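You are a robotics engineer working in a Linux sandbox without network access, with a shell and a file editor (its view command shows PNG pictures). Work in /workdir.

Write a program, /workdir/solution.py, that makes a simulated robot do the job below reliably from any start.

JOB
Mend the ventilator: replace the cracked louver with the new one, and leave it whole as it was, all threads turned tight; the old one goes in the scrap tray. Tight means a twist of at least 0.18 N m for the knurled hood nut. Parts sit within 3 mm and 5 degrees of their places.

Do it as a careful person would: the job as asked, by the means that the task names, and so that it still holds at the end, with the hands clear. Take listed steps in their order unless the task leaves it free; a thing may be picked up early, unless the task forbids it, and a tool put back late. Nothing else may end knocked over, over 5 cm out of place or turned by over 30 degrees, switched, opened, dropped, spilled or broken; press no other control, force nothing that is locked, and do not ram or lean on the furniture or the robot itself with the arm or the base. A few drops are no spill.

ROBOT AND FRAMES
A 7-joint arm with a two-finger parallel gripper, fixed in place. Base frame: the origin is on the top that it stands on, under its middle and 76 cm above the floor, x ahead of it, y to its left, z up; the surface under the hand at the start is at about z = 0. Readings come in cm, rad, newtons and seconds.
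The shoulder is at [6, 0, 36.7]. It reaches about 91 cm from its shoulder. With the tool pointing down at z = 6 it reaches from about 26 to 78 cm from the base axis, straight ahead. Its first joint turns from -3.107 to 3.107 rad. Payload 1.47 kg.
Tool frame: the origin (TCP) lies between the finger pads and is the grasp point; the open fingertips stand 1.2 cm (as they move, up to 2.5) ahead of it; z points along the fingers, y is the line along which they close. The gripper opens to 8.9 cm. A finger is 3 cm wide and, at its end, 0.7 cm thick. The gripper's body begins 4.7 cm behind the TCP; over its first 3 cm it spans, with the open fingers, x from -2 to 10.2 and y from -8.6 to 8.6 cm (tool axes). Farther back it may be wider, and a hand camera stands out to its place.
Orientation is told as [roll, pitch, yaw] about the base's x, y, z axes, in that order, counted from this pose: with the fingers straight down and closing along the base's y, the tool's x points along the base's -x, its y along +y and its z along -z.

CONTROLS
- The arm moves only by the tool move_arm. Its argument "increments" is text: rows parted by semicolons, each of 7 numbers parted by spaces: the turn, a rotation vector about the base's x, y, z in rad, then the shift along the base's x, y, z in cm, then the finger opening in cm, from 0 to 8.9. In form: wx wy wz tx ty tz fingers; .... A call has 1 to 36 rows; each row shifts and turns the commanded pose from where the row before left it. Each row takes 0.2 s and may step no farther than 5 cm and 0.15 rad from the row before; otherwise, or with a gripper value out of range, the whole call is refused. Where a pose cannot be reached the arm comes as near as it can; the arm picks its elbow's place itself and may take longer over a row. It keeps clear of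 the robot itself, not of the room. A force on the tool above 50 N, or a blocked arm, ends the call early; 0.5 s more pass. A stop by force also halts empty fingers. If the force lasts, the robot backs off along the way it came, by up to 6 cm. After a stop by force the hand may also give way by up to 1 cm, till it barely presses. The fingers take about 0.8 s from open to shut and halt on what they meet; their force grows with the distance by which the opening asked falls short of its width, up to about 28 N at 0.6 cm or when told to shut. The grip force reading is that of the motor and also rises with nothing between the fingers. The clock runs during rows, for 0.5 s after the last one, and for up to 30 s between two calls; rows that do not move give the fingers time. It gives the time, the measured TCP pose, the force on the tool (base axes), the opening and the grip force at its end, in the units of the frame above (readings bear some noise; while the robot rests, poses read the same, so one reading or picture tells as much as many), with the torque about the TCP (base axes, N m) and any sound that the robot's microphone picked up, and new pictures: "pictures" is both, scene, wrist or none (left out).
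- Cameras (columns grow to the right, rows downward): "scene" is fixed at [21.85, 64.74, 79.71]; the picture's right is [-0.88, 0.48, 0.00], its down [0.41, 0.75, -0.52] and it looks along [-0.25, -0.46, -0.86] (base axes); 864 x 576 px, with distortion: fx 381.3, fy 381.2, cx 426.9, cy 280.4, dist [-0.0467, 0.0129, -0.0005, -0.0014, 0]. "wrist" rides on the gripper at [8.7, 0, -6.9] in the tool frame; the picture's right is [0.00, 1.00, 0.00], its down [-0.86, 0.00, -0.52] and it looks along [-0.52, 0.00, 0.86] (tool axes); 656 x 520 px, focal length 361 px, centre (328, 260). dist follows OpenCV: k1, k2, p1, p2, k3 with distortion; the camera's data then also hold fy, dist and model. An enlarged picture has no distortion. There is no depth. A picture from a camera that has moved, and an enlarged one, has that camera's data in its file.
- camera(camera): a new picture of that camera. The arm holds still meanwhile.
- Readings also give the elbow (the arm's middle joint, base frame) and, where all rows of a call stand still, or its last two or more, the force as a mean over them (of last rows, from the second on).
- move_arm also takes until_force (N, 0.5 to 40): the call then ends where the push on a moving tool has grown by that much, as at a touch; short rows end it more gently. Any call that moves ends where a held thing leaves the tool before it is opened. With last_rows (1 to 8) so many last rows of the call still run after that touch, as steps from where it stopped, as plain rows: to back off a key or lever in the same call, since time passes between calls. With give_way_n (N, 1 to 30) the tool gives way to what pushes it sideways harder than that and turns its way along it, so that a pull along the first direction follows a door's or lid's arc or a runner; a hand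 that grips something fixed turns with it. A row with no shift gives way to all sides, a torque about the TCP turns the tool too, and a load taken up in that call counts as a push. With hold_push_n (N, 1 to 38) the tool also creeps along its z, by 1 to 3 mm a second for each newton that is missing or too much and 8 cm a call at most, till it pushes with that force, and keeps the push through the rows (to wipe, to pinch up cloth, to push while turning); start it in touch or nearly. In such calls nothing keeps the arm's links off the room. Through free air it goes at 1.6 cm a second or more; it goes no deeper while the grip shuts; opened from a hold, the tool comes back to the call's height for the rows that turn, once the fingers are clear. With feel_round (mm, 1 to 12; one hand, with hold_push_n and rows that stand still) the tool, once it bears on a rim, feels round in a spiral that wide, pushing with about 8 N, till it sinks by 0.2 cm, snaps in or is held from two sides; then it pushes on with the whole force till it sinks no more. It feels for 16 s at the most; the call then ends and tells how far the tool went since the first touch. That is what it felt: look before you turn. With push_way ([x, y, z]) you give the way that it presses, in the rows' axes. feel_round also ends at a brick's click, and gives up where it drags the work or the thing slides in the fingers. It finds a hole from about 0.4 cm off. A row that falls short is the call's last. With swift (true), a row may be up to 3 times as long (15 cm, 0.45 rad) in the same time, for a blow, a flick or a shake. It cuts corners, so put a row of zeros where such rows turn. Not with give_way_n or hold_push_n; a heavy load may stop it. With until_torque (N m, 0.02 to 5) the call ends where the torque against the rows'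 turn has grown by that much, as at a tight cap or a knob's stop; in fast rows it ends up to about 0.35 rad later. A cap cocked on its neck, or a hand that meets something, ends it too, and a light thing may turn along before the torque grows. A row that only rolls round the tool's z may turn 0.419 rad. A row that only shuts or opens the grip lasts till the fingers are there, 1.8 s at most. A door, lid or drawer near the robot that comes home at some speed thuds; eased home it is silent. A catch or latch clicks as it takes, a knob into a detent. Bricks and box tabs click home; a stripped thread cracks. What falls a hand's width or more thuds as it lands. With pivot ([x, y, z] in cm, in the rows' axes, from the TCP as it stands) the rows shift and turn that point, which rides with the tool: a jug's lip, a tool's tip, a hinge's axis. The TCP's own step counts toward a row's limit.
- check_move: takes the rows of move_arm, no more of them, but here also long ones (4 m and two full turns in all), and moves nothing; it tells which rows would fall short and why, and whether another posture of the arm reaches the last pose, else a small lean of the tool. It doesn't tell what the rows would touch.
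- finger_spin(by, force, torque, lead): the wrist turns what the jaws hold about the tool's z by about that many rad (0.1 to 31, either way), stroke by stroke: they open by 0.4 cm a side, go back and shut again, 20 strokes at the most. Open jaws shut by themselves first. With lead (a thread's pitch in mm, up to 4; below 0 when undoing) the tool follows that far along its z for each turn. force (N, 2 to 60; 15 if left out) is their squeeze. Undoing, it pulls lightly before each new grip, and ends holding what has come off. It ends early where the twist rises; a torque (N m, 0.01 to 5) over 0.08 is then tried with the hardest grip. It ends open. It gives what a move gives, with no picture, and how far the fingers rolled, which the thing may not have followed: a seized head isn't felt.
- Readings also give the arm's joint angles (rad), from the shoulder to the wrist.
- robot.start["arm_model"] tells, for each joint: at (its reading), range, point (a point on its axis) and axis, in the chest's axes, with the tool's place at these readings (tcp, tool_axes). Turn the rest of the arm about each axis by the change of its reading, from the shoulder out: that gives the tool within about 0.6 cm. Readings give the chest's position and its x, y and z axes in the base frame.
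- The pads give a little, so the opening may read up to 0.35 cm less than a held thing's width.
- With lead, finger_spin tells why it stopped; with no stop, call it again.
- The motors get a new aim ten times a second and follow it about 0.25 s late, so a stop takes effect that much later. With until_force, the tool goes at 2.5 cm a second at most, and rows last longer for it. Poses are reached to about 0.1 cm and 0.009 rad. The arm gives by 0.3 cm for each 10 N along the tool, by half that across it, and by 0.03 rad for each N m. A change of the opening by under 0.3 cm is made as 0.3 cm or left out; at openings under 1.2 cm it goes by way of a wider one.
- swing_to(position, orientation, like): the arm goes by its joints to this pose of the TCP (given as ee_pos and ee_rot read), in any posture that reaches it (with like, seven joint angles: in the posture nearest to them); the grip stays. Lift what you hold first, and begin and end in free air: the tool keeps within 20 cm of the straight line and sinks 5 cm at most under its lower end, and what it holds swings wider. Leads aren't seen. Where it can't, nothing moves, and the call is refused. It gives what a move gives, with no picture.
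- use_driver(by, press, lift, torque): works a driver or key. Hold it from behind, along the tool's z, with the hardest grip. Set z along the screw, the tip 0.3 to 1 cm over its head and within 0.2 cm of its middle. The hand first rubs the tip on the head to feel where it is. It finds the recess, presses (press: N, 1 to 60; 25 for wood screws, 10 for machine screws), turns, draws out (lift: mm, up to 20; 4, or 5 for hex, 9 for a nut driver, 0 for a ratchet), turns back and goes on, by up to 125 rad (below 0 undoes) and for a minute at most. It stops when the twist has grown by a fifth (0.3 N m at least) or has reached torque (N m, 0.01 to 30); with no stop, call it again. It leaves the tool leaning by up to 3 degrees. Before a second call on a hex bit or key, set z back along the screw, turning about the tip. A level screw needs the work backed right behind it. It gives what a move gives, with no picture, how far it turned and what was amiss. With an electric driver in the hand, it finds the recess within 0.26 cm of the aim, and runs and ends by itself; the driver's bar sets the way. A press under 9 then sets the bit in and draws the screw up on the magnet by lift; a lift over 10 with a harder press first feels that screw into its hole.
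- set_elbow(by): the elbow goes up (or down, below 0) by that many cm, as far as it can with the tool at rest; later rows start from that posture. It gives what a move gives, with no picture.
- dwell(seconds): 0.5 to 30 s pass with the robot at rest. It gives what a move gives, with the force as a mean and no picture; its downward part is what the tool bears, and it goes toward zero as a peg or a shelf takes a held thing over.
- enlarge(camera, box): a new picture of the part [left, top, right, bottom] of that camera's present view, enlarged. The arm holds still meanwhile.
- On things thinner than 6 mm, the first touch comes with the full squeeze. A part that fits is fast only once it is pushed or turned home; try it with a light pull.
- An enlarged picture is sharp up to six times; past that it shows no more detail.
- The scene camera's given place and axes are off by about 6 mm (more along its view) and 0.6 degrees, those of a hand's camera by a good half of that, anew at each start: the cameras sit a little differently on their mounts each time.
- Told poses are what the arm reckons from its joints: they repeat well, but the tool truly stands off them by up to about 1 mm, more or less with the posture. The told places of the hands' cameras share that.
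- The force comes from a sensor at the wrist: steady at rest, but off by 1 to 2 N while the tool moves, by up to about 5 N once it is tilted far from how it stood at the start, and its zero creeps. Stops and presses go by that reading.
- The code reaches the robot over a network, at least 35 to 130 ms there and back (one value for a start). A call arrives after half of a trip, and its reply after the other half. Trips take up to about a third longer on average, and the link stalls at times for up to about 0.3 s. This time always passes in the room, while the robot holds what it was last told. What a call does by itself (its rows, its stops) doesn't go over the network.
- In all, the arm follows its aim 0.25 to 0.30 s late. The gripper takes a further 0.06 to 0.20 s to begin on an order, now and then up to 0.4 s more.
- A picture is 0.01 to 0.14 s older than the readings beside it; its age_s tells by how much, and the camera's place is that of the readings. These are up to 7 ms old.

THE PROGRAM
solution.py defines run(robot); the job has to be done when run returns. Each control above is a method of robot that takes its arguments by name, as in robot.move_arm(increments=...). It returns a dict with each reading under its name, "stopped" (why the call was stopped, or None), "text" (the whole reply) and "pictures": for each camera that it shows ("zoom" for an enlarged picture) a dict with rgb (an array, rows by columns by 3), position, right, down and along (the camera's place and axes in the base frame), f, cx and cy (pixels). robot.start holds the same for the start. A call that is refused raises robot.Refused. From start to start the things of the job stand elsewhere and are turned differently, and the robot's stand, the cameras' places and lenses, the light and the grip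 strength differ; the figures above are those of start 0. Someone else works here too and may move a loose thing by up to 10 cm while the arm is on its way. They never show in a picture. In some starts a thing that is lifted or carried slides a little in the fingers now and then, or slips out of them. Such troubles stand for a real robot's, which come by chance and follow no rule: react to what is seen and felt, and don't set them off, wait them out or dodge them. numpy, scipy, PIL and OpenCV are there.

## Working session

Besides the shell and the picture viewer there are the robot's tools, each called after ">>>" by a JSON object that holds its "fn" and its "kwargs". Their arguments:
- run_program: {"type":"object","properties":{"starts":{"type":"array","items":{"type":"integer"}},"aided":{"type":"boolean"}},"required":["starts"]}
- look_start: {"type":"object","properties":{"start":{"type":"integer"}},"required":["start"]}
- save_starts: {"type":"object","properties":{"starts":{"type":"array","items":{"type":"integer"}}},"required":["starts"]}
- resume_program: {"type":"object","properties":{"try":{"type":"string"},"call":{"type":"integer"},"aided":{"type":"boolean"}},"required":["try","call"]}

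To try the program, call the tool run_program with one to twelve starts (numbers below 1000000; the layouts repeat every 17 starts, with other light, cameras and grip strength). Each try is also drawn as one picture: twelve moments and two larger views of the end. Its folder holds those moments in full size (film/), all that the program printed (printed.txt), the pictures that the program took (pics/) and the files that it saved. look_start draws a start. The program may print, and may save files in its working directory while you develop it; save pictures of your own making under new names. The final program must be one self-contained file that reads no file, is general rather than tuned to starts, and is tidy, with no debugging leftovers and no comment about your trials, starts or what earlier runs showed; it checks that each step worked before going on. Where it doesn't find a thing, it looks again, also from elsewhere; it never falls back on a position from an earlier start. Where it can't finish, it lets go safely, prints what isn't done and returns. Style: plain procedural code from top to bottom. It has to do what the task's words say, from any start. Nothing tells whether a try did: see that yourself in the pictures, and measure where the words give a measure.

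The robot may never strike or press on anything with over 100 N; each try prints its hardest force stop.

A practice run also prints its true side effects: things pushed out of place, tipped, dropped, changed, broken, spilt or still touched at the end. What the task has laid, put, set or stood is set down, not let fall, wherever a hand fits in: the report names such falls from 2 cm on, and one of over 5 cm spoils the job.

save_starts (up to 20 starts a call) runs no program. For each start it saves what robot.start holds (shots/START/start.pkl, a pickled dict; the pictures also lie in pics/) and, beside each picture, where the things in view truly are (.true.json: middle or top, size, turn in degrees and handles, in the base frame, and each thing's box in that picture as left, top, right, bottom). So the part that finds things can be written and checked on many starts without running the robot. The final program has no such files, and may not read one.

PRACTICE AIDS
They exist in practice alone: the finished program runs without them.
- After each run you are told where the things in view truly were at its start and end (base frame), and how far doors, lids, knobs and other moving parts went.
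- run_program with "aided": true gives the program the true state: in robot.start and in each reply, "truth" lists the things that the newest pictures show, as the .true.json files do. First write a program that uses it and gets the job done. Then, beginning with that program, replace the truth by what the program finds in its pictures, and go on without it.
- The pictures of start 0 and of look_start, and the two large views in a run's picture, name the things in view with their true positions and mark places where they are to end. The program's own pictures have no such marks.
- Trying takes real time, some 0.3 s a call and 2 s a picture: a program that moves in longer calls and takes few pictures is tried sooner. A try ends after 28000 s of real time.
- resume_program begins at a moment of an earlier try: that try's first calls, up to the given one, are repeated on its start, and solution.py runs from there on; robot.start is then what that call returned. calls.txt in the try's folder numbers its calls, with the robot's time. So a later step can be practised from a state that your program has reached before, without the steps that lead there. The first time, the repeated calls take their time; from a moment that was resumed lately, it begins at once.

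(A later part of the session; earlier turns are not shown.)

>>> {"fn": "run_program", "kwargs": {"starts": [158,159,160,161,162,163,164,165,166,167,168,169]}}

```text
start 158: the program ran to its end; ended at 448 s after 219 calls; force stops 0; side effects: none; picture: runs/057_start158/film.png
truly, at the start (base frame, cm): cover pole middle [41.7, 33.3, 9.9], turned 78.0 degrees; louver middle [53.2, 50.5, 1.7], turned 1.0 degrees; rain hood middle [41.7, 33.3, 16.9], turned 78.0 degrees; knurled hood nut middle [41.7, 33.3, 19.7], turned 78.0 degrees; cracked louver middle [41.7, 33.3, 14.2], turned 78.0 degrees; scrap tray top [51.0, 16.5, 0.4], turned 90.0 degrees; grey canvas swatch middle [11.5, 42.3, 1.5], turned 0.0 degrees; blue canvas swatch middle [11.5, 33.8, 1.5], turned 0.0 degrees; swatch rest middle [11.5, 29.5, 0.7], turned 0.0 degrees; teal canvas swatch middle [11.5, 25.3, 1.5], turned 0.0 degrees
truly, at the end (base frame, cm): cover pole middle [41.8, 33.4, 9.9], turned 78.0 degrees; louver middle [41.8, 33.4, 14.2], turned -3.0 degrees; rain hood middle [41.8, 33.3, 16.9], turned 66.0 degrees; knurled hood nut middle [41.8, 33.4, 19.7], turned -78.0 degrees; cracked louver middle [50.9, 16.6, 2.1], turned 62.0 degrees; scrap tray top [51.0, 16.5, 0.4], turned 90.0 degrees; scrap tray middle [51.0, 16.5, 1.4], turned 90.0 degrees
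The ventilator is mended.

start 159: the program ran to its end; ended at 451 s after 217 calls; force stops 0; side effects: none; picture: runs/057_start159/film.png
truly, at the start (base frame, cm): cover pole middle [48.2, 26.2, 9.9], turned -139.0 degrees; louver middle [32.4, 35.8, 1.7], turned 49.0 degrees; rain hood middle [48.2, 26.2, 16.9], turned -139.0 degrees; knurled hood nut middle [48.2, 26.2, 19.7], turned -139.0 degrees; scrap tray top [58.3, 38.5, 0.4], turned -135.0 degrees; scrap tray middle [58.3, 38.5, 1.4], turned -135.0 degrees
truly, at the end (base frame, cm): cover pole middle [48.2, 26.2, 9.9], turned -139.0 degrees; rain hood middle [48.2, 26.3, 16.9], turned -150.0 degrees; knurled hood nut middle [48.2, 26.2, 19.7], turned 64.0 degrees; cracked louver middle [58.3, 38.7, 2.1], turned 179.0 degrees; scrap tray top [58.3, 38.5, 0.4], turned -135.0 degrees; scrap tray middle [58.3, 38.5, 1.4], turned -135.0 degrees
The ventilator is mended.

start 160: the program ran to its end; ended at 467 s after 232 calls; force stops 0; side effects: none; picture: runs/057_start160/film.png
truly, at the start (base frame, cm): cover pole middle [54.5, -7.8, 9.9], turned 164.0 degrees; louver middle [59.2, -29.3, 1.7], turned -30.0 degrees; rain hood middle [54.5, -7.8, 16.9], turned 164.0 degrees; knurled hood nut middle [54.5, -7.8, 19.7], turned 164.0 degrees; cracked louver middle [54.5, -7.8, 14.2], turned 164.0 degrees; scrap tray top [73.5, -19.0, 0.4], turned 180.0 degrees; cover pole leaflet middle [15.9, -36.2, 13.3], turned 179.0 degrees
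truly, at the end (base frame, cm): cover pole middle [54.5, -7.8, 9.9], turned 164.0 degrees; rain hood middle [54.6, -7.8, 16.9], turned -173.0 degrees; knurled hood nut middle [54.5, -7.8, 19.7], turned -87.0 degrees; cracked louver middle [73.5, -18.8, 2.1], turned 108.0 degrees; scrap tray top [73.5, -19.0, 0.4], turned -180.0 degrees; scrap tray middle [73.5, -19.0, 1.4], turned -180.0 degrees
The ventilator is mended.

start 161: the program ran to its end; ended at 537 s after 258 calls; force stops 0; side effects: none; picture: runs/057_start161/film.png
truly, at the start (base frame, cm): cover pole middle [9.3, 50.1, 9.9], turned -99.0 degrees; louver middle [22.7, 47.7, 1.7], turned -22.0 degrees; rain hood middle [9.3, 50.1, 16.9], turned -99.0 degrees; knurled hood nut middle [9.3, 50.1, 19.7], turned -99.0 degrees; scrap tray top [14.0, 68.5, 0.4], turned -90.0 degrees; cover pole leaflet middle [33.8, 15.7, 13.3], turned -77.0 degrees
truly, at the end (base frame, cm): cover pole middle [9.3, 50.2, 9.9], turned -99.0 degrees; rain hood middle [9.3, 50.2, 16.9], turned -83.0 degrees; knurled hood nut middle [9.3, 50.2, 19.7], turned 108.0 degrees; cracked louver middle [13.8, 68.6, 2.1], turned -151.0 degrees; scrap tray top [14.0, 68.5, 0.4], turned -90.0 degrees; scrap tray middle [14.0, 68.5, 1.4], turned -90.0 degrees
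Trying again: the hood left the fingers
The ventilator is mended.

start 162: the program ran to its end; ended at 457 s after 214 calls; force stops 0; side effects: none; picture: runs/057_start162/film.png
truly, at the start (base frame, cm): cover pole middle [45.7, 23.2, 9.9], turned -110.0 degrees; louver middle [23.8, 35.0, 1.7], turned -109.0 degrees; rain hood middle [45.7, 23.2, 16.9], turned -110.0 degrees; knurled hood nut middle [45.7, 23.2, 19.7], turned -110.0 degrees; cracked louver middle [45.7, 23.2, 14.2], turned -110.0 degrees; scrap tray top [54.8, 42.1, 0.4], turned -135.0 degrees; cover pole leaflet middle [31.6, -17.4, 13.3], turned -128.0 degrees; grey canvas swatch middle [64.5, -4.1, 1.5], turned 135.0 degrees
truly, at the end (base frame, cm): cover pole middle [45.8, 23.2, 9.9], turned -110.0 degrees; rain hood middle [45.8, 23.2, 16.9], turned -110.0 degrees; knurled hood nut middle [45.8, 23.2, 19.7], turned 97.0 degrees; cracked louver middle [54.8, 42.2, 2.1], turned -151.0 degrees; scrap tray top [54.8, 42.1, 0.4], turned -135.0 degrees; scrap tray middle [54.8, 42.1, 1.4], turned -135.0 degrees
The ventilator is mended.

start 163: the program ran to its end; ended at 508 s after 254 calls; force stops 0; side effects: none; picture: runs/057_start163/film.png
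truly, at the start (base frame, cm): cover pole middle [52.3, -17.8, 9.9], turned 179.0 degrees; louver middle [48.8, 10.4, 1.7], turned 41.0 degrees; rain hood middle [52.3, -17.8, 16.9], turned 179.0 degrees; knurled hood nut middle [52.3, -17.8, 19.7], turned 179.0 degrees; cracked louver middle [52.3, -17.8, 14.2], turned 179.0 degrees; scrap tray top [68.5, -14.0, 0.4], turned 180.0 degrees; cover pole leaflet middle [20.6, -27.2, 13.3], turned -166.0 degrees; grey canvas swatch middle [42.7, -53.5, 1.5], turned 90.0 degrees
truly, at the end (base frame, cm): cover pole middle [52.4, -17.8, 9.9], turned 178.0 degrees; louver middle [52.4, -17.8, 14.2], turned -170.0 degrees; rain hood middle [52.4, -17.8, 16.9], turned 175.0 degrees; knurled hood nut middle [52.4, -17.8, 19.7], turned -3.0 degrees; cracked louver middle [68.4, -13.8, 2.1], turned 132.0 degrees; scrap tray top [68.5, -14.0, 0.4], turned -180.0 degrees; scrap tray middle [68.5, -14.0, 1.4], turned -180.0 degrees; cover pole leaflet middle [20.6, -27.2, 13.3], turned -166.0 degrees
The ventilator is mended.

start 164: the program ran to its end; ended at 462 s after 227 calls; force stops 0; side effects: none; picture: runs/057_start164/film.png
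truly, at the start (base frame, cm): cover pole middle [53.2, 16.3, 9.9], turned -120.0 degrees; louver middle [27.0, 21.9, 1.7], turned -7.0 degrees; rain hood middle [53.2, 16.3, 16.9], turned -120.0 degrees; knurled hood nut middle [53.2, 16.3, 19.7], turned -120.0 degrees; cracked louver middle [53.2, 16.3, 14.2], turned -120.0 degrees; scrap tray top [61.9, 35.0, 0.4], turned -135.0 degrees
truly, at the end (base frame, cm): cover pole middle [53.2, 16.3, 9.9], turned -121.0 degrees; louver middle [53.3, 16.3, 14.2], turned -42.0 degrees; rain hood middle [53.3, 16.3, 16.9], turned -132.0 degrees; knurled hood nut middle [53.2, 16.3, 19.7], turned 63.0 degrees; cracked louver middle [61.7, 35.0, 2.1], turned -150.0 degrees; scrap tray top [61.9, 35.0, 0.4], turned -135.0 degrees; scrap tray middle [61.9, 35.0, 1.4], turned -135.0 degrees
Trying again: the new louver is not where it was
The ventilator is mended.

start 165: the program ran to its end; ended at 971 s after 384 calls; force stops 0; side effects: none; picture: runs/057_start165/film.png
truly, at the start (base frame, cm): cover pole middle [49.3, 21.9, 9.9], turned -120.0 degrees; louver middle [28.1, 21.6, 1.7], turned -66.0 degrees; rain hood middle [49.3, 21.9, 16.9], turned -120.0 degrees; knurled hood nut middle [49.3, 21.9, 19.7], turned -120.0 degrees; scrap tray top [54.8, 42.1, 0.4], turned -135.0 degrees; cover pole leaflet middle [27.1, -13.5, 13.3], turned -146.0 degrees
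truly, at the end (base frame, cm): 
Trying again: the nut left the fingers
Stopped: the nut is not to be seen. Not done: screw the nut on tight.

start 166: the program ran to its end; ended at 635 s after 292 calls; force stops 0; side effects: none; picture: runs/057_start166/film.png
truly, at the start (base frame, cm): cover pole middle [44.4, 27.9, 9.9], turned -105.0 degrees; louver middle [24.4, 38.9, 1.7], turned 22.0 degrees; rain hood middle [44.4, 27.9, 16.9], turned -105.0 degrees; knurled hood nut middle [44.4, 27.9, 19.7], turned -105.0 degrees; scrap tray top [58.3, 45.6, 0.4], turned -135.0 degrees
truly, at the end (base frame, cm): cover pole middle [44.5, 27.9, 9.9], turned -105.0 degrees; rain hood middle [44.5, 28.0, 16.9], turned -100.0 degrees; knurled hood nut middle [44.5, 27.9, 19.7], turned -40.0 degrees; cracked louver middle [58.2, 45.7, 2.1], turned -152.0 degrees; scrap tray top [58.3, 45.6, 0.4], turned -135.0 degrees; scrap tray middle [58.3, 45.6, 1.4], turned -135.0 degrees
Trying again: the nut left the fingers
Trying again: the new louver is not where it was
Trying again: the hood left the fingers
The ventilator is mended.

start 167: the program ran to its end; ended at 450 s after 225 calls; force stops 0; side effects: none; picture: runs/057_start167/film.png
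truly, at the start (base frame, cm): cover pole middle [45.4, 34.9, 9.9], turned -144.0 degrees; louver middle [31.5, 24.6, 1.7], turned -180.0 degrees; rain hood middle [45.4, 34.9, 16.9], turned -144.0 degrees; knurled hood nut middle [45.4, 34.9, 19.7], turned -144.0 degrees; cracked louver middle [45.4, 34.9, 14.2], turned -144.0 degrees; scrap tray top [58.3, 45.6, 0.4], turned -135.0 degrees
truly, at the end (base frame, cm): cover pole middle [45.4, 34.9, 9.9], turned -144.0 degrees; rain hood middle [45.4, 34.9, 16.9], turned -155.0 degrees; knurled hood nut middle [45.4, 34.9, 19.7], turned 38.0 degrees; cracked louver middle [58.2, 45.8, 2.1], turned 165.0 degrees; scrap tray top [58.3, 45.6, 0.4], turned -135.0 degrees; scrap tray middle [58.3, 45.6, 1.4], turned -135.0 degrees
The ventilator is mended.

start 168: the program ran to its end; ended at 457 s after 214 calls; force stops 0; side effects: none; picture: runs/057_start168/film.png
truly, at the start (base frame, cm): cover pole middle [41.6, 33.2, 9.9], turned -136.0 degrees; louver middle [23.2, 38.4, 1.7], turned 145.0 degrees; rain hood middle [41.6, 33.2, 16.9], turned -136.0 degrees; knurled hood nut middle [41.6, 33.2, 19.7], turned -136.0 degrees; cracked louver middle [41.6, 33.2, 14.2], turned -136.0 degrees; scrap tray top [58.3, 45.6, 0.4], turned -135.0 degrees; cover pole leaflet middle [36.4, -0.7, 13.3], turned -130.0 degrees
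truly, at the end (base frame, cm): cover pole middle [41.6, 33.3, 9.9], turned -137.0 degrees; louver middle [41.6, 33.3, 14.2], turned 122.0 degrees; rain hood middle [41.7, 33.3, 16.9], turned -149.0 degrees; knurled hood nut middle [41.6, 33.3, 19.7], turned 70.0 degrees; cracked louver middle [58.4, 45.5, 2.1], turned -90.0 degrees; scrap tray top [58.3, 45.6, 0.4], turned -135.0 degrees; scrap tray middle [58.3, 45.6, 1.4], turned -135.0 degrees; cover pole leaflet middle [36.4, -0.7, 13.3], turned -130.0 degrees
The ventilator is mended.

start 169: the program ran to its end; ended at 458 s after 218 calls; force stops 0; side effects: none; picture: runs/057_start169/film.png
truly, at the start (base frame, cm): cover pole middle [51.1, 29.5, 9.9], turned -118.0 degrees; louver middle [35.3, 24.2, 1.7], turned -139.0 degrees; rain hood middle [51.1, 29.5, 16.9], turned -118.0 degrees; knurled hood nut middle [51.1, 29.5, 19.7], turned -118.0 degrees; cracked louver middle [51.1, 29.5, 14.2], turned -118.0 degrees; scrap tray top [58.3, 45.6, 0.4], turned -135.0 degrees
truly, at the end (base frame, cm): cover pole middle [51.1, 29.5, 9.9], turned -118.0 degrees; louver middle [51.1, 29.6, 14.2], turned -146.0 degrees; rain hood middle [51.1, 29.5, 16.9], turned -129.0 degrees; knurled hood nut middle [51.1, 29.5, 19.7], turned 66.0 degrees; cracked louver middle [58.2, 45.7, 2.1], turned -161.0 degrees; scrap tray top [58.3, 45.6, 0.4], turned -135.0 degrees; scrap tray middle [58.3, 45.6, 1.4], turned -135.0 degrees
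The ventilator is mended.
```

```bash
cd /workdir; grep -v "bore\|free\|singly\|held?\|on rod" runs/057_start165/log.txt | sed -n '/STEP nut fasten/,$p' | cut -c1-230 | head -60; grep -h "left the f" runs/057*/log.txt | cut -c1-130
```

```text
333 STEP nut fasten
341 part nut 0.84 0.96 [36.00 36.07 0.00] [0.00 0.00 1.00]
348 held nut 0.76 [-0.09 -0.00 2.78] [0.00 -0.00 -1.00]
351 SOUND heard: thud
351 TROUBLE the nut left the fingers [45.80 26.82 25.98] 0.00 stopped in row 12: the held thing left the tool; the commanded pose is now the measured one
368 pole [49.35 21.89 0.07 0.03] 0.86
368 spots [[1.07 26.50 11.00 0.00] [0.72 39.00 -17.00 0.00] [0.54 77.50 20.00 0.00] [0.22 50.50 27.50 0.00] [0.14 46.50 27.50 0.00] [0.19 54.00 25.50 12.50] [0.17 44.00 19.50 0.00] [0.45 9.50 17.00 0.00] [0.13 54.00 25.50 0.00]]
379 tumbled nut [[0.13 40.40 -12.50 1.40 0.00 0.00 1.00] [0.12 40.80 -12.70 1.70 -0.85 -0.53 0.00] [0.09 41.20 -12.40 1.70 -0.58 -0.41 0.71] [0.00 40.70 -14.30 1.70 -0.34 0.62 0.71] [0.00 40.60 -14.30 1.70 -0.01 0.71 0.71]]
397 pole [49.40 21.96 0.05 0.04] 0.83
397 spots [[1.01 26.50 11.00 0.00] [0.26 43.50 23.00 12.50] [0.63 20.50 -8.50 0.00] [0.12 44.50 25.50 0.00] [0.48 6.00 19.50 0.00] [0.13 50.00 16.00 0.00] [0.11 55.00 23.50 0.00] [0.06 52.50 27.00 0.00] [0.07 46.00 17.00 0.00]]
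407 tumbled nut [[0.08 43.10 27.30 14.20 0.28 -0.65 0.71] [0.08 42.50 26.30 14.20 0.70 -0.07 0.71] [0.07 42.60 26.40 14.20 0.64 -0.30 0.71] [0.07 42.50 26.50 13.80 0.00 0.00 1.00] [0.07 42.60 26.80 14.20 0.89 -0.46 0.00]]
424 spots [[1.07 26.50 11.00 0.00] [0.67 77.00 20.00 0.00] [0.55 73.00 12.50 0.00] [0.54 60.00 1.00 0.00] [0.64 23.00 -7.00 0.00] [0.66 61.00 -13.00 0.00] [0.20 47.50 25.00 12.50] [0.22 44.00 20.00 0.00] [0.21 54.50 24.00 0.00]]
449 tumbled nut [[0.06 77.10 16.20 1.70 0.59 -0.39 0.71] [0.06 77.40 16.50 1.40 0.00 0.00 1.00] [0.03 77.20 16.50 1.70 0.58 -0.82 0.00] [0.03 76.30 14.30 1.70 -0.94 -0.33 0.00] [0.03 76.00 14.20 1.70 -1.00 -0.01 0.00]]
466 spots [[1.07 27.00 10.50 0.00] [0.51 76.50 15.00 0.00] [0.23 44.50 19.50 0.00] [0.21 54.00 24.50 0.00] [0.18 48.50 17.50 12.50] [0.45 4.50 22.50 0.00] [0.42 9.00 15.00 0.00] [0.06 48.00 16.00 0.00] [0.05 52.50 16.50 0.00]]
482 tumbled nut [[0.03 77.10 13.30 1.70 -0.86 0.51 0.00] [0.03 77.00 13.10 1.70 -0.51 0.86 0.00] [0.03 77.10 13.20 1.40 0.00 0.00 1.00] [0.02 77.10 13.10 1.70 0.04 -1.00 0.00] [0.02 77.30 13.10 1.70 -0.52 -0.48 0.71]]
497 tumbled nut [[0.23 44.40 19.10 2.90 0.78 0.63 0.00] [0.18 47.70 16.30 2.90 0.32 0.63 0.71] [0.18 44.70 18.70 2.90 0.61 0.36 0.71] [0.17 48.20 16.20 2.90 0.04 0.71 0.71] [0.14 44.70 18.90 2.90 0.70 -0.13 0.71]]
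514 spots [[1.09 26.50 11.00 0.00] [0.73 23.50 -7.00 0.00] [0.61 77.00 19.50 0.00] [0.22 47.50 27.50 0.00] [0.24 46.00 22.50 12.50] [0.56 9.50 19.00 0.00] [0.25 45.50 17.50 0.00] [0.53 41.00 -17.00 0.00] [0.13 52.50 26.50 0.00]]
528 tumbled nut [[0.25 47.10 27.70 2.90 0.41 -0.91 0.00] [0.22 48.00 28.00 2.90 0.24 -0.97 0.00] [0.15 46.90 27.50 2.90 0.69 -0.15 0.71] [0.15 47.60 27.80 2.90 0.84 -0.54 0.00] [0.15 47.90 27.80 2.60 0.00 0.00 1.00]]
546 spots [[1.06 27.00 10.50 0.00] [0.54 64.50 3.50 0.00] [0.66 21.50 -8.00 0.00] [0.53 76.00 15.50 0.00] [0.50 8.00 26.50 0.00] [0.53 41.00 -14.50 0.00] [0.19 48.00 18.50 12.50] [0.15 43.00 22.50 0.00] [0.19 52.50 17.00 0.00]]
566 tumbled nut [[0.18 62.40 -0.10 1.70 1.00 0.01 0.00] [0.16 62.00 -0.30 1.70 0.83 -0.56 0.00] [0.15 62.30 -0.40 1.70 0.39 -0.59 0.71] [0.15 61.50 -1.00 1.70 0.02 -1.00 0.00] [0.14 62.20 -0.50 1.70 0.67 -0.24 0.71]]
608 spots [[1.01 27.00 11.00 0.00] [0.71 20.50 -9.00 0.00] [0.57 77.50 20.00 0.00] [0.26 44.50 24.00 0.00] [0.28 53.00 26.50 0.00] [0.24 49.00 28.00 0.00] [0.28 52.50 27.00 12.50] [0.28 55.00 23.00 0.00] [0.16 53.50 18.50 0.00]]
622 tumbled nut [[0.23 52.20 27.40 2.90 -0.45 -0.89 0.00] [0.21 50.30 27.50 2.90 0.03 -1.00 0.00] [0.19 49.90 27.70 2.90 0.37 -0.60 0.71] [0.18 51.90 27.20 2.90 0.30 0.95 0.00] [0.13 52.20 27.30 2.90 0.18 -0.68 0.71]]
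631 tumbled nut [[0.10 54.90 23.60 14.20 -0.48 -0.88 0.00] [0.10 56.50 26.20 14.20 -0.70 0.12 0.71] [0.09 54.80 23.60 14.20 -1.00 0.08 0.00] [0.08 56.40 26.40 13.80 0.00 0.00 1.00] [0.07 55.00 23.30 14.20 0.88 -0.48 0.00]]
648 spots [[1.01 27.00 11.00 0.00] [0.55 39.50 3.00 0.00] [0.29 47.50 16.50 0.00] [0.28 54.50 19.00 0.00] [0.25 55.00 23.00 0.00] [0.17 49.00 27.50 0.00] [0.23 55.00 20.00 12.50] [0.53 3.50 20.50 0.00] [0.08 53.00 26.50 0.00]]
671 tumbled nut [[0.20 43.70 21.60 2.90 1.00 0.08 0.00] [0.20 43.50 20.90 2.90 -1.00 0.05 0.00] [0.17 44.30 18.90 2.90 0.71 -0.04 0.71] [0.16 44.30 18.70 2.90 0.85 0.53 0.00] [0.15 44.00 20.50 2.90 0.61 0.35 0.71]]
688 pole [49.37 21.93 0.04 0.04] 0.88
688 spots [[1.07 26.50 11.00 0.00] [0.87 38.50 -17.00 0.00] [0.70 22.50 -7.00 0.00] [0.54 77.50 20.00 0.00] [0.22 50.50 27.50 0.00] [0.14 46.50 27.50 0.00] [0.18 44.00 19.50 0.00] [0.18 54.00 25.50 12.50] [0.13 54.50 25.00 0.00]]
700 tumbled nut [[0.00 40.60 -14.10 1.40 0.00 0.00 1.00] [0.00 40.70 -14.20 1.70 -0.32 0.63 0.71] [0.00 40.90 -14.10 1.70 -0.60 0.37 0.71] [0.00 41.00 -14.00 1.70 -0.71 0.05 0.71] [0.00 41.10 -12.40 1.70 -0.60 -0.38 0.71]]
718 pole [49.31 21.94 0.07 0.02] 0.85
718 spots [[1.01 26.50 11.00 0.00] [0.68 37.00 -16.00 0.00] [0.24 43.50 23.00 12.50] [0.62 20.50 -8.50 0.00] [0.49 77.50 20.00 0.00] [0.12 43.50 24.00 0.00] [0.49 6.00 19.50 0.00] [0.14 49.00 16.00 0.00] [0.11 55.00 24.00 0.00]]
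732 tumbled nut [[0.08 45.30 16.40 14.20 -0.53 -0.85 0.00] [0.06 44.60 18.70 14.20 1.00 -0.05 0.00] [0.05 45.40 16.70 14.20 -0.59 -0.39 0.71] [0.05 45.10 16.40 14.20 -0.69 -0.16 0.71] [0.04 44.90 17.80 14.20 0.58 0.40 0.71]]
749 spots [[1.07 26.50 11.00 0.00] [0.69 77.50 20.00 0.00] [0.68 61.00 -13.00 0.00] [0.51 60.50 1.00 0.00] [0.66 20.50 -9.50 0.00] [0.59 23.50 -6.50 0.00] [0.21 47.00 24.50 12.50] [0.22 44.00 20.00 0.00] [0.22 54.50 24.00 0.00]]
763 tumbled nut [[0.01 77.40 19.80 1.70 -1.00 0.01 0.00] [0.01 78.70 19.50 0.90 0.00 0.00 -1.00] [0.00 77.30 19.80 1.70 -0.36 0.61 0.71] [0.00 79.30 18.70 1.40 0.00 0.00 1.00] [0.00 79.00 19.00 1.70 -0.00 -0.71 0.71]]
774 tumbled nut [[0.27 62.50 -12.80 1.70 0.42 -0.91 0.00] [0.27 62.70 -12.90 1.70 -0.90 -0.43 0.00] [0.26 61.90 -12.60 1.70 0.61 -0.35 0.71] [0.24 62.50 -13.00 1.40 0.00 0.00 1.00] [0.23 62.00 -12.60 1.70 0.10 0.70 0.71]]
792 spots [[1.07 27.00 10.50 0.00] [0.53 76.00 15.00 0.00] [0.22 44.50 19.50 0.00] [0.21 54.00 24.50 0.00] [0.20 48.50 17.50 12.50] [0.47 5.00 22.50 0.00] [0.47 63.50 -13.50 0.00] [0.06 47.50 16.00 0.00] [0.05 51.50 16.00 0.00]]
803 tumbled nut [[0.02 77.10 13.50 1.70 -0.92 0.38 0.00] [0.02 76.90 13.60 1.70 -0.36 -0.61 0.71] [0.02 76.70 13.50 1.70 -0.34 0.62 0.71] [0.02 76.80 13.40 1.70 -0.44 0.90 0.00] [0.02 77.10 13.60 1.40 0.00 0.00 1.00]]
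819 tumbled nut [[0.21 44.50 18.70 2.90 0.90 0.44 0.00] [0.19 44.70 18.80 2.90 0.60 0.37 0.71] [0.18 47.50 16.40 2.90 0.40 0.58 0.71] [0.16 47.70 16.30 2.90 0.03 0.71 0.71] [0.14 44.70 18.80 2.90 0.71 -0.04 0.71]]
837 spots [[1.09 26.50 11.00 0.00] [0.64 77.00 20.00 0.00] [0.71 21.00 -9.00 0.00] [0.65 24.50 -6.50 0.00] [0.23 47.50 27.50 0.00] [0.24 46.00 22.50 12.50] [0.53 9.50 19.00 0.00] [0.25 45.50 17.50 0.00] [0.13 52.00 26.00 0.00]]
848 tumbled nut [[0.25 47.60 27.90 2.90 0.36 -0.93 0.00] [0.25 48.00 28.00 2.90 0.27 -0.96 0.00] [0.17 45.10 25.90 2.90 0.71 -0.03 0.71] [0.16 47.70 27.90 2.90 0.66 -0.25 0.71] [0.16 47.70 27.80 2.90 0.81 -0.58 0.00]]
868 spots [[1.07 27.00 10.50 0.00] [0.67 76.50 15.00 0.00] [0.66 21.50 -8.00 0.00] [0.52 64.50 3.00 0.00] [0.54 41.00 -14.50 0.00] [0.20 47.50 19.00 12.50] [0.16 43.00 22.50 0.00] [0.50 61.00 -11.00 0.00] [0.17 52.50 17.00 0.00]]
882 tumbled nut [[0.14 61.40 -1.30 1.70 0.00 -1.00 0.00] [0.13 61.60 -1.00 1.70 0.49 -0.87 0.00] [0.06 62.20 -0.40 1.70 0.71 -0.01 0.71] [0.06 62.30 -0.30 1.70 0.59 0.38 0.71] [0.05 62.30 -0.30 1.70 1.00 0.08 0.00]]
913 spots [[1.01 27.00 11.00 0.00] [0.70 22.50 -7.00 0.00] [0.58 78.00 20.50 0.00] [0.26 44.50 24.00 0.00] [0.27 53.00 26.50 0.00] [0.29 55.00 23.00 0.00] [0.22 49.00 28.00 0.00] [0.25 52.50 27.00 12.50] [0.16 53.50 18.50 0.00]]
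926 tumbled nut [[0.23 52.00 27.50 2.90 -0.41 -0.91 0.00] [0.22 50.60 27.80 2.90 -0.21 -0.98 0.00] [0.18 51.70 27.30 2.90 0.35 0.94 0.00] [0.17 50.40 27.70 2.90 0.37 -0.60 0.71] [0.15 51.60 27.70 2.90 -0.35 -0.61 0.71]]
944 spots [[1.01 27.00 10.50 0.00] [0.53 39.50 3.00 0.00] [0.30 47.50 16.50 0.00] [0.27 55.00 21.00 0.00] [0.23 54.00 25.50 0.00] [0.17 49.00 27.50 0.00] [0.52 3.50 20.50 0.00] [0.19 55.00 20.50 12.50] [0.15 53.50 17.00 0.00]]
967 tumbled nut [[0.21 43.50 20.90 2.90 -1.00 0.07 0.00] [0.20 43.70 21.50 2.90 1.00 0.04 0.00] [0.16 44.30 18.80 2.90 0.85 0.53 0.00] [0.15 44.30 19.10 2.90 0.71 -0.04 0.71] [0.14 44.10 20.00 2.90 0.04 -0.71 0.71]]
322 TROUBLE the hood left the fingers [34.02 57.97 24.17] 0.00 stopped in row 6: the held thing left the tool; the commanded pose 
351 TROUBLE the nut left the fingers [45.80 26.82 25.98] 0.00 stopped in row 12: the held thing left the tool; the commanded pose 
169 TROUBLE the nut left the fingers [35.91 46.06 14.70] 2.81 
415 TROUBLE the hood left the fingers [63.94 26.03 9.39] 1.47 stopped in row 4: the held thing left the tool; the commanded pose i
```

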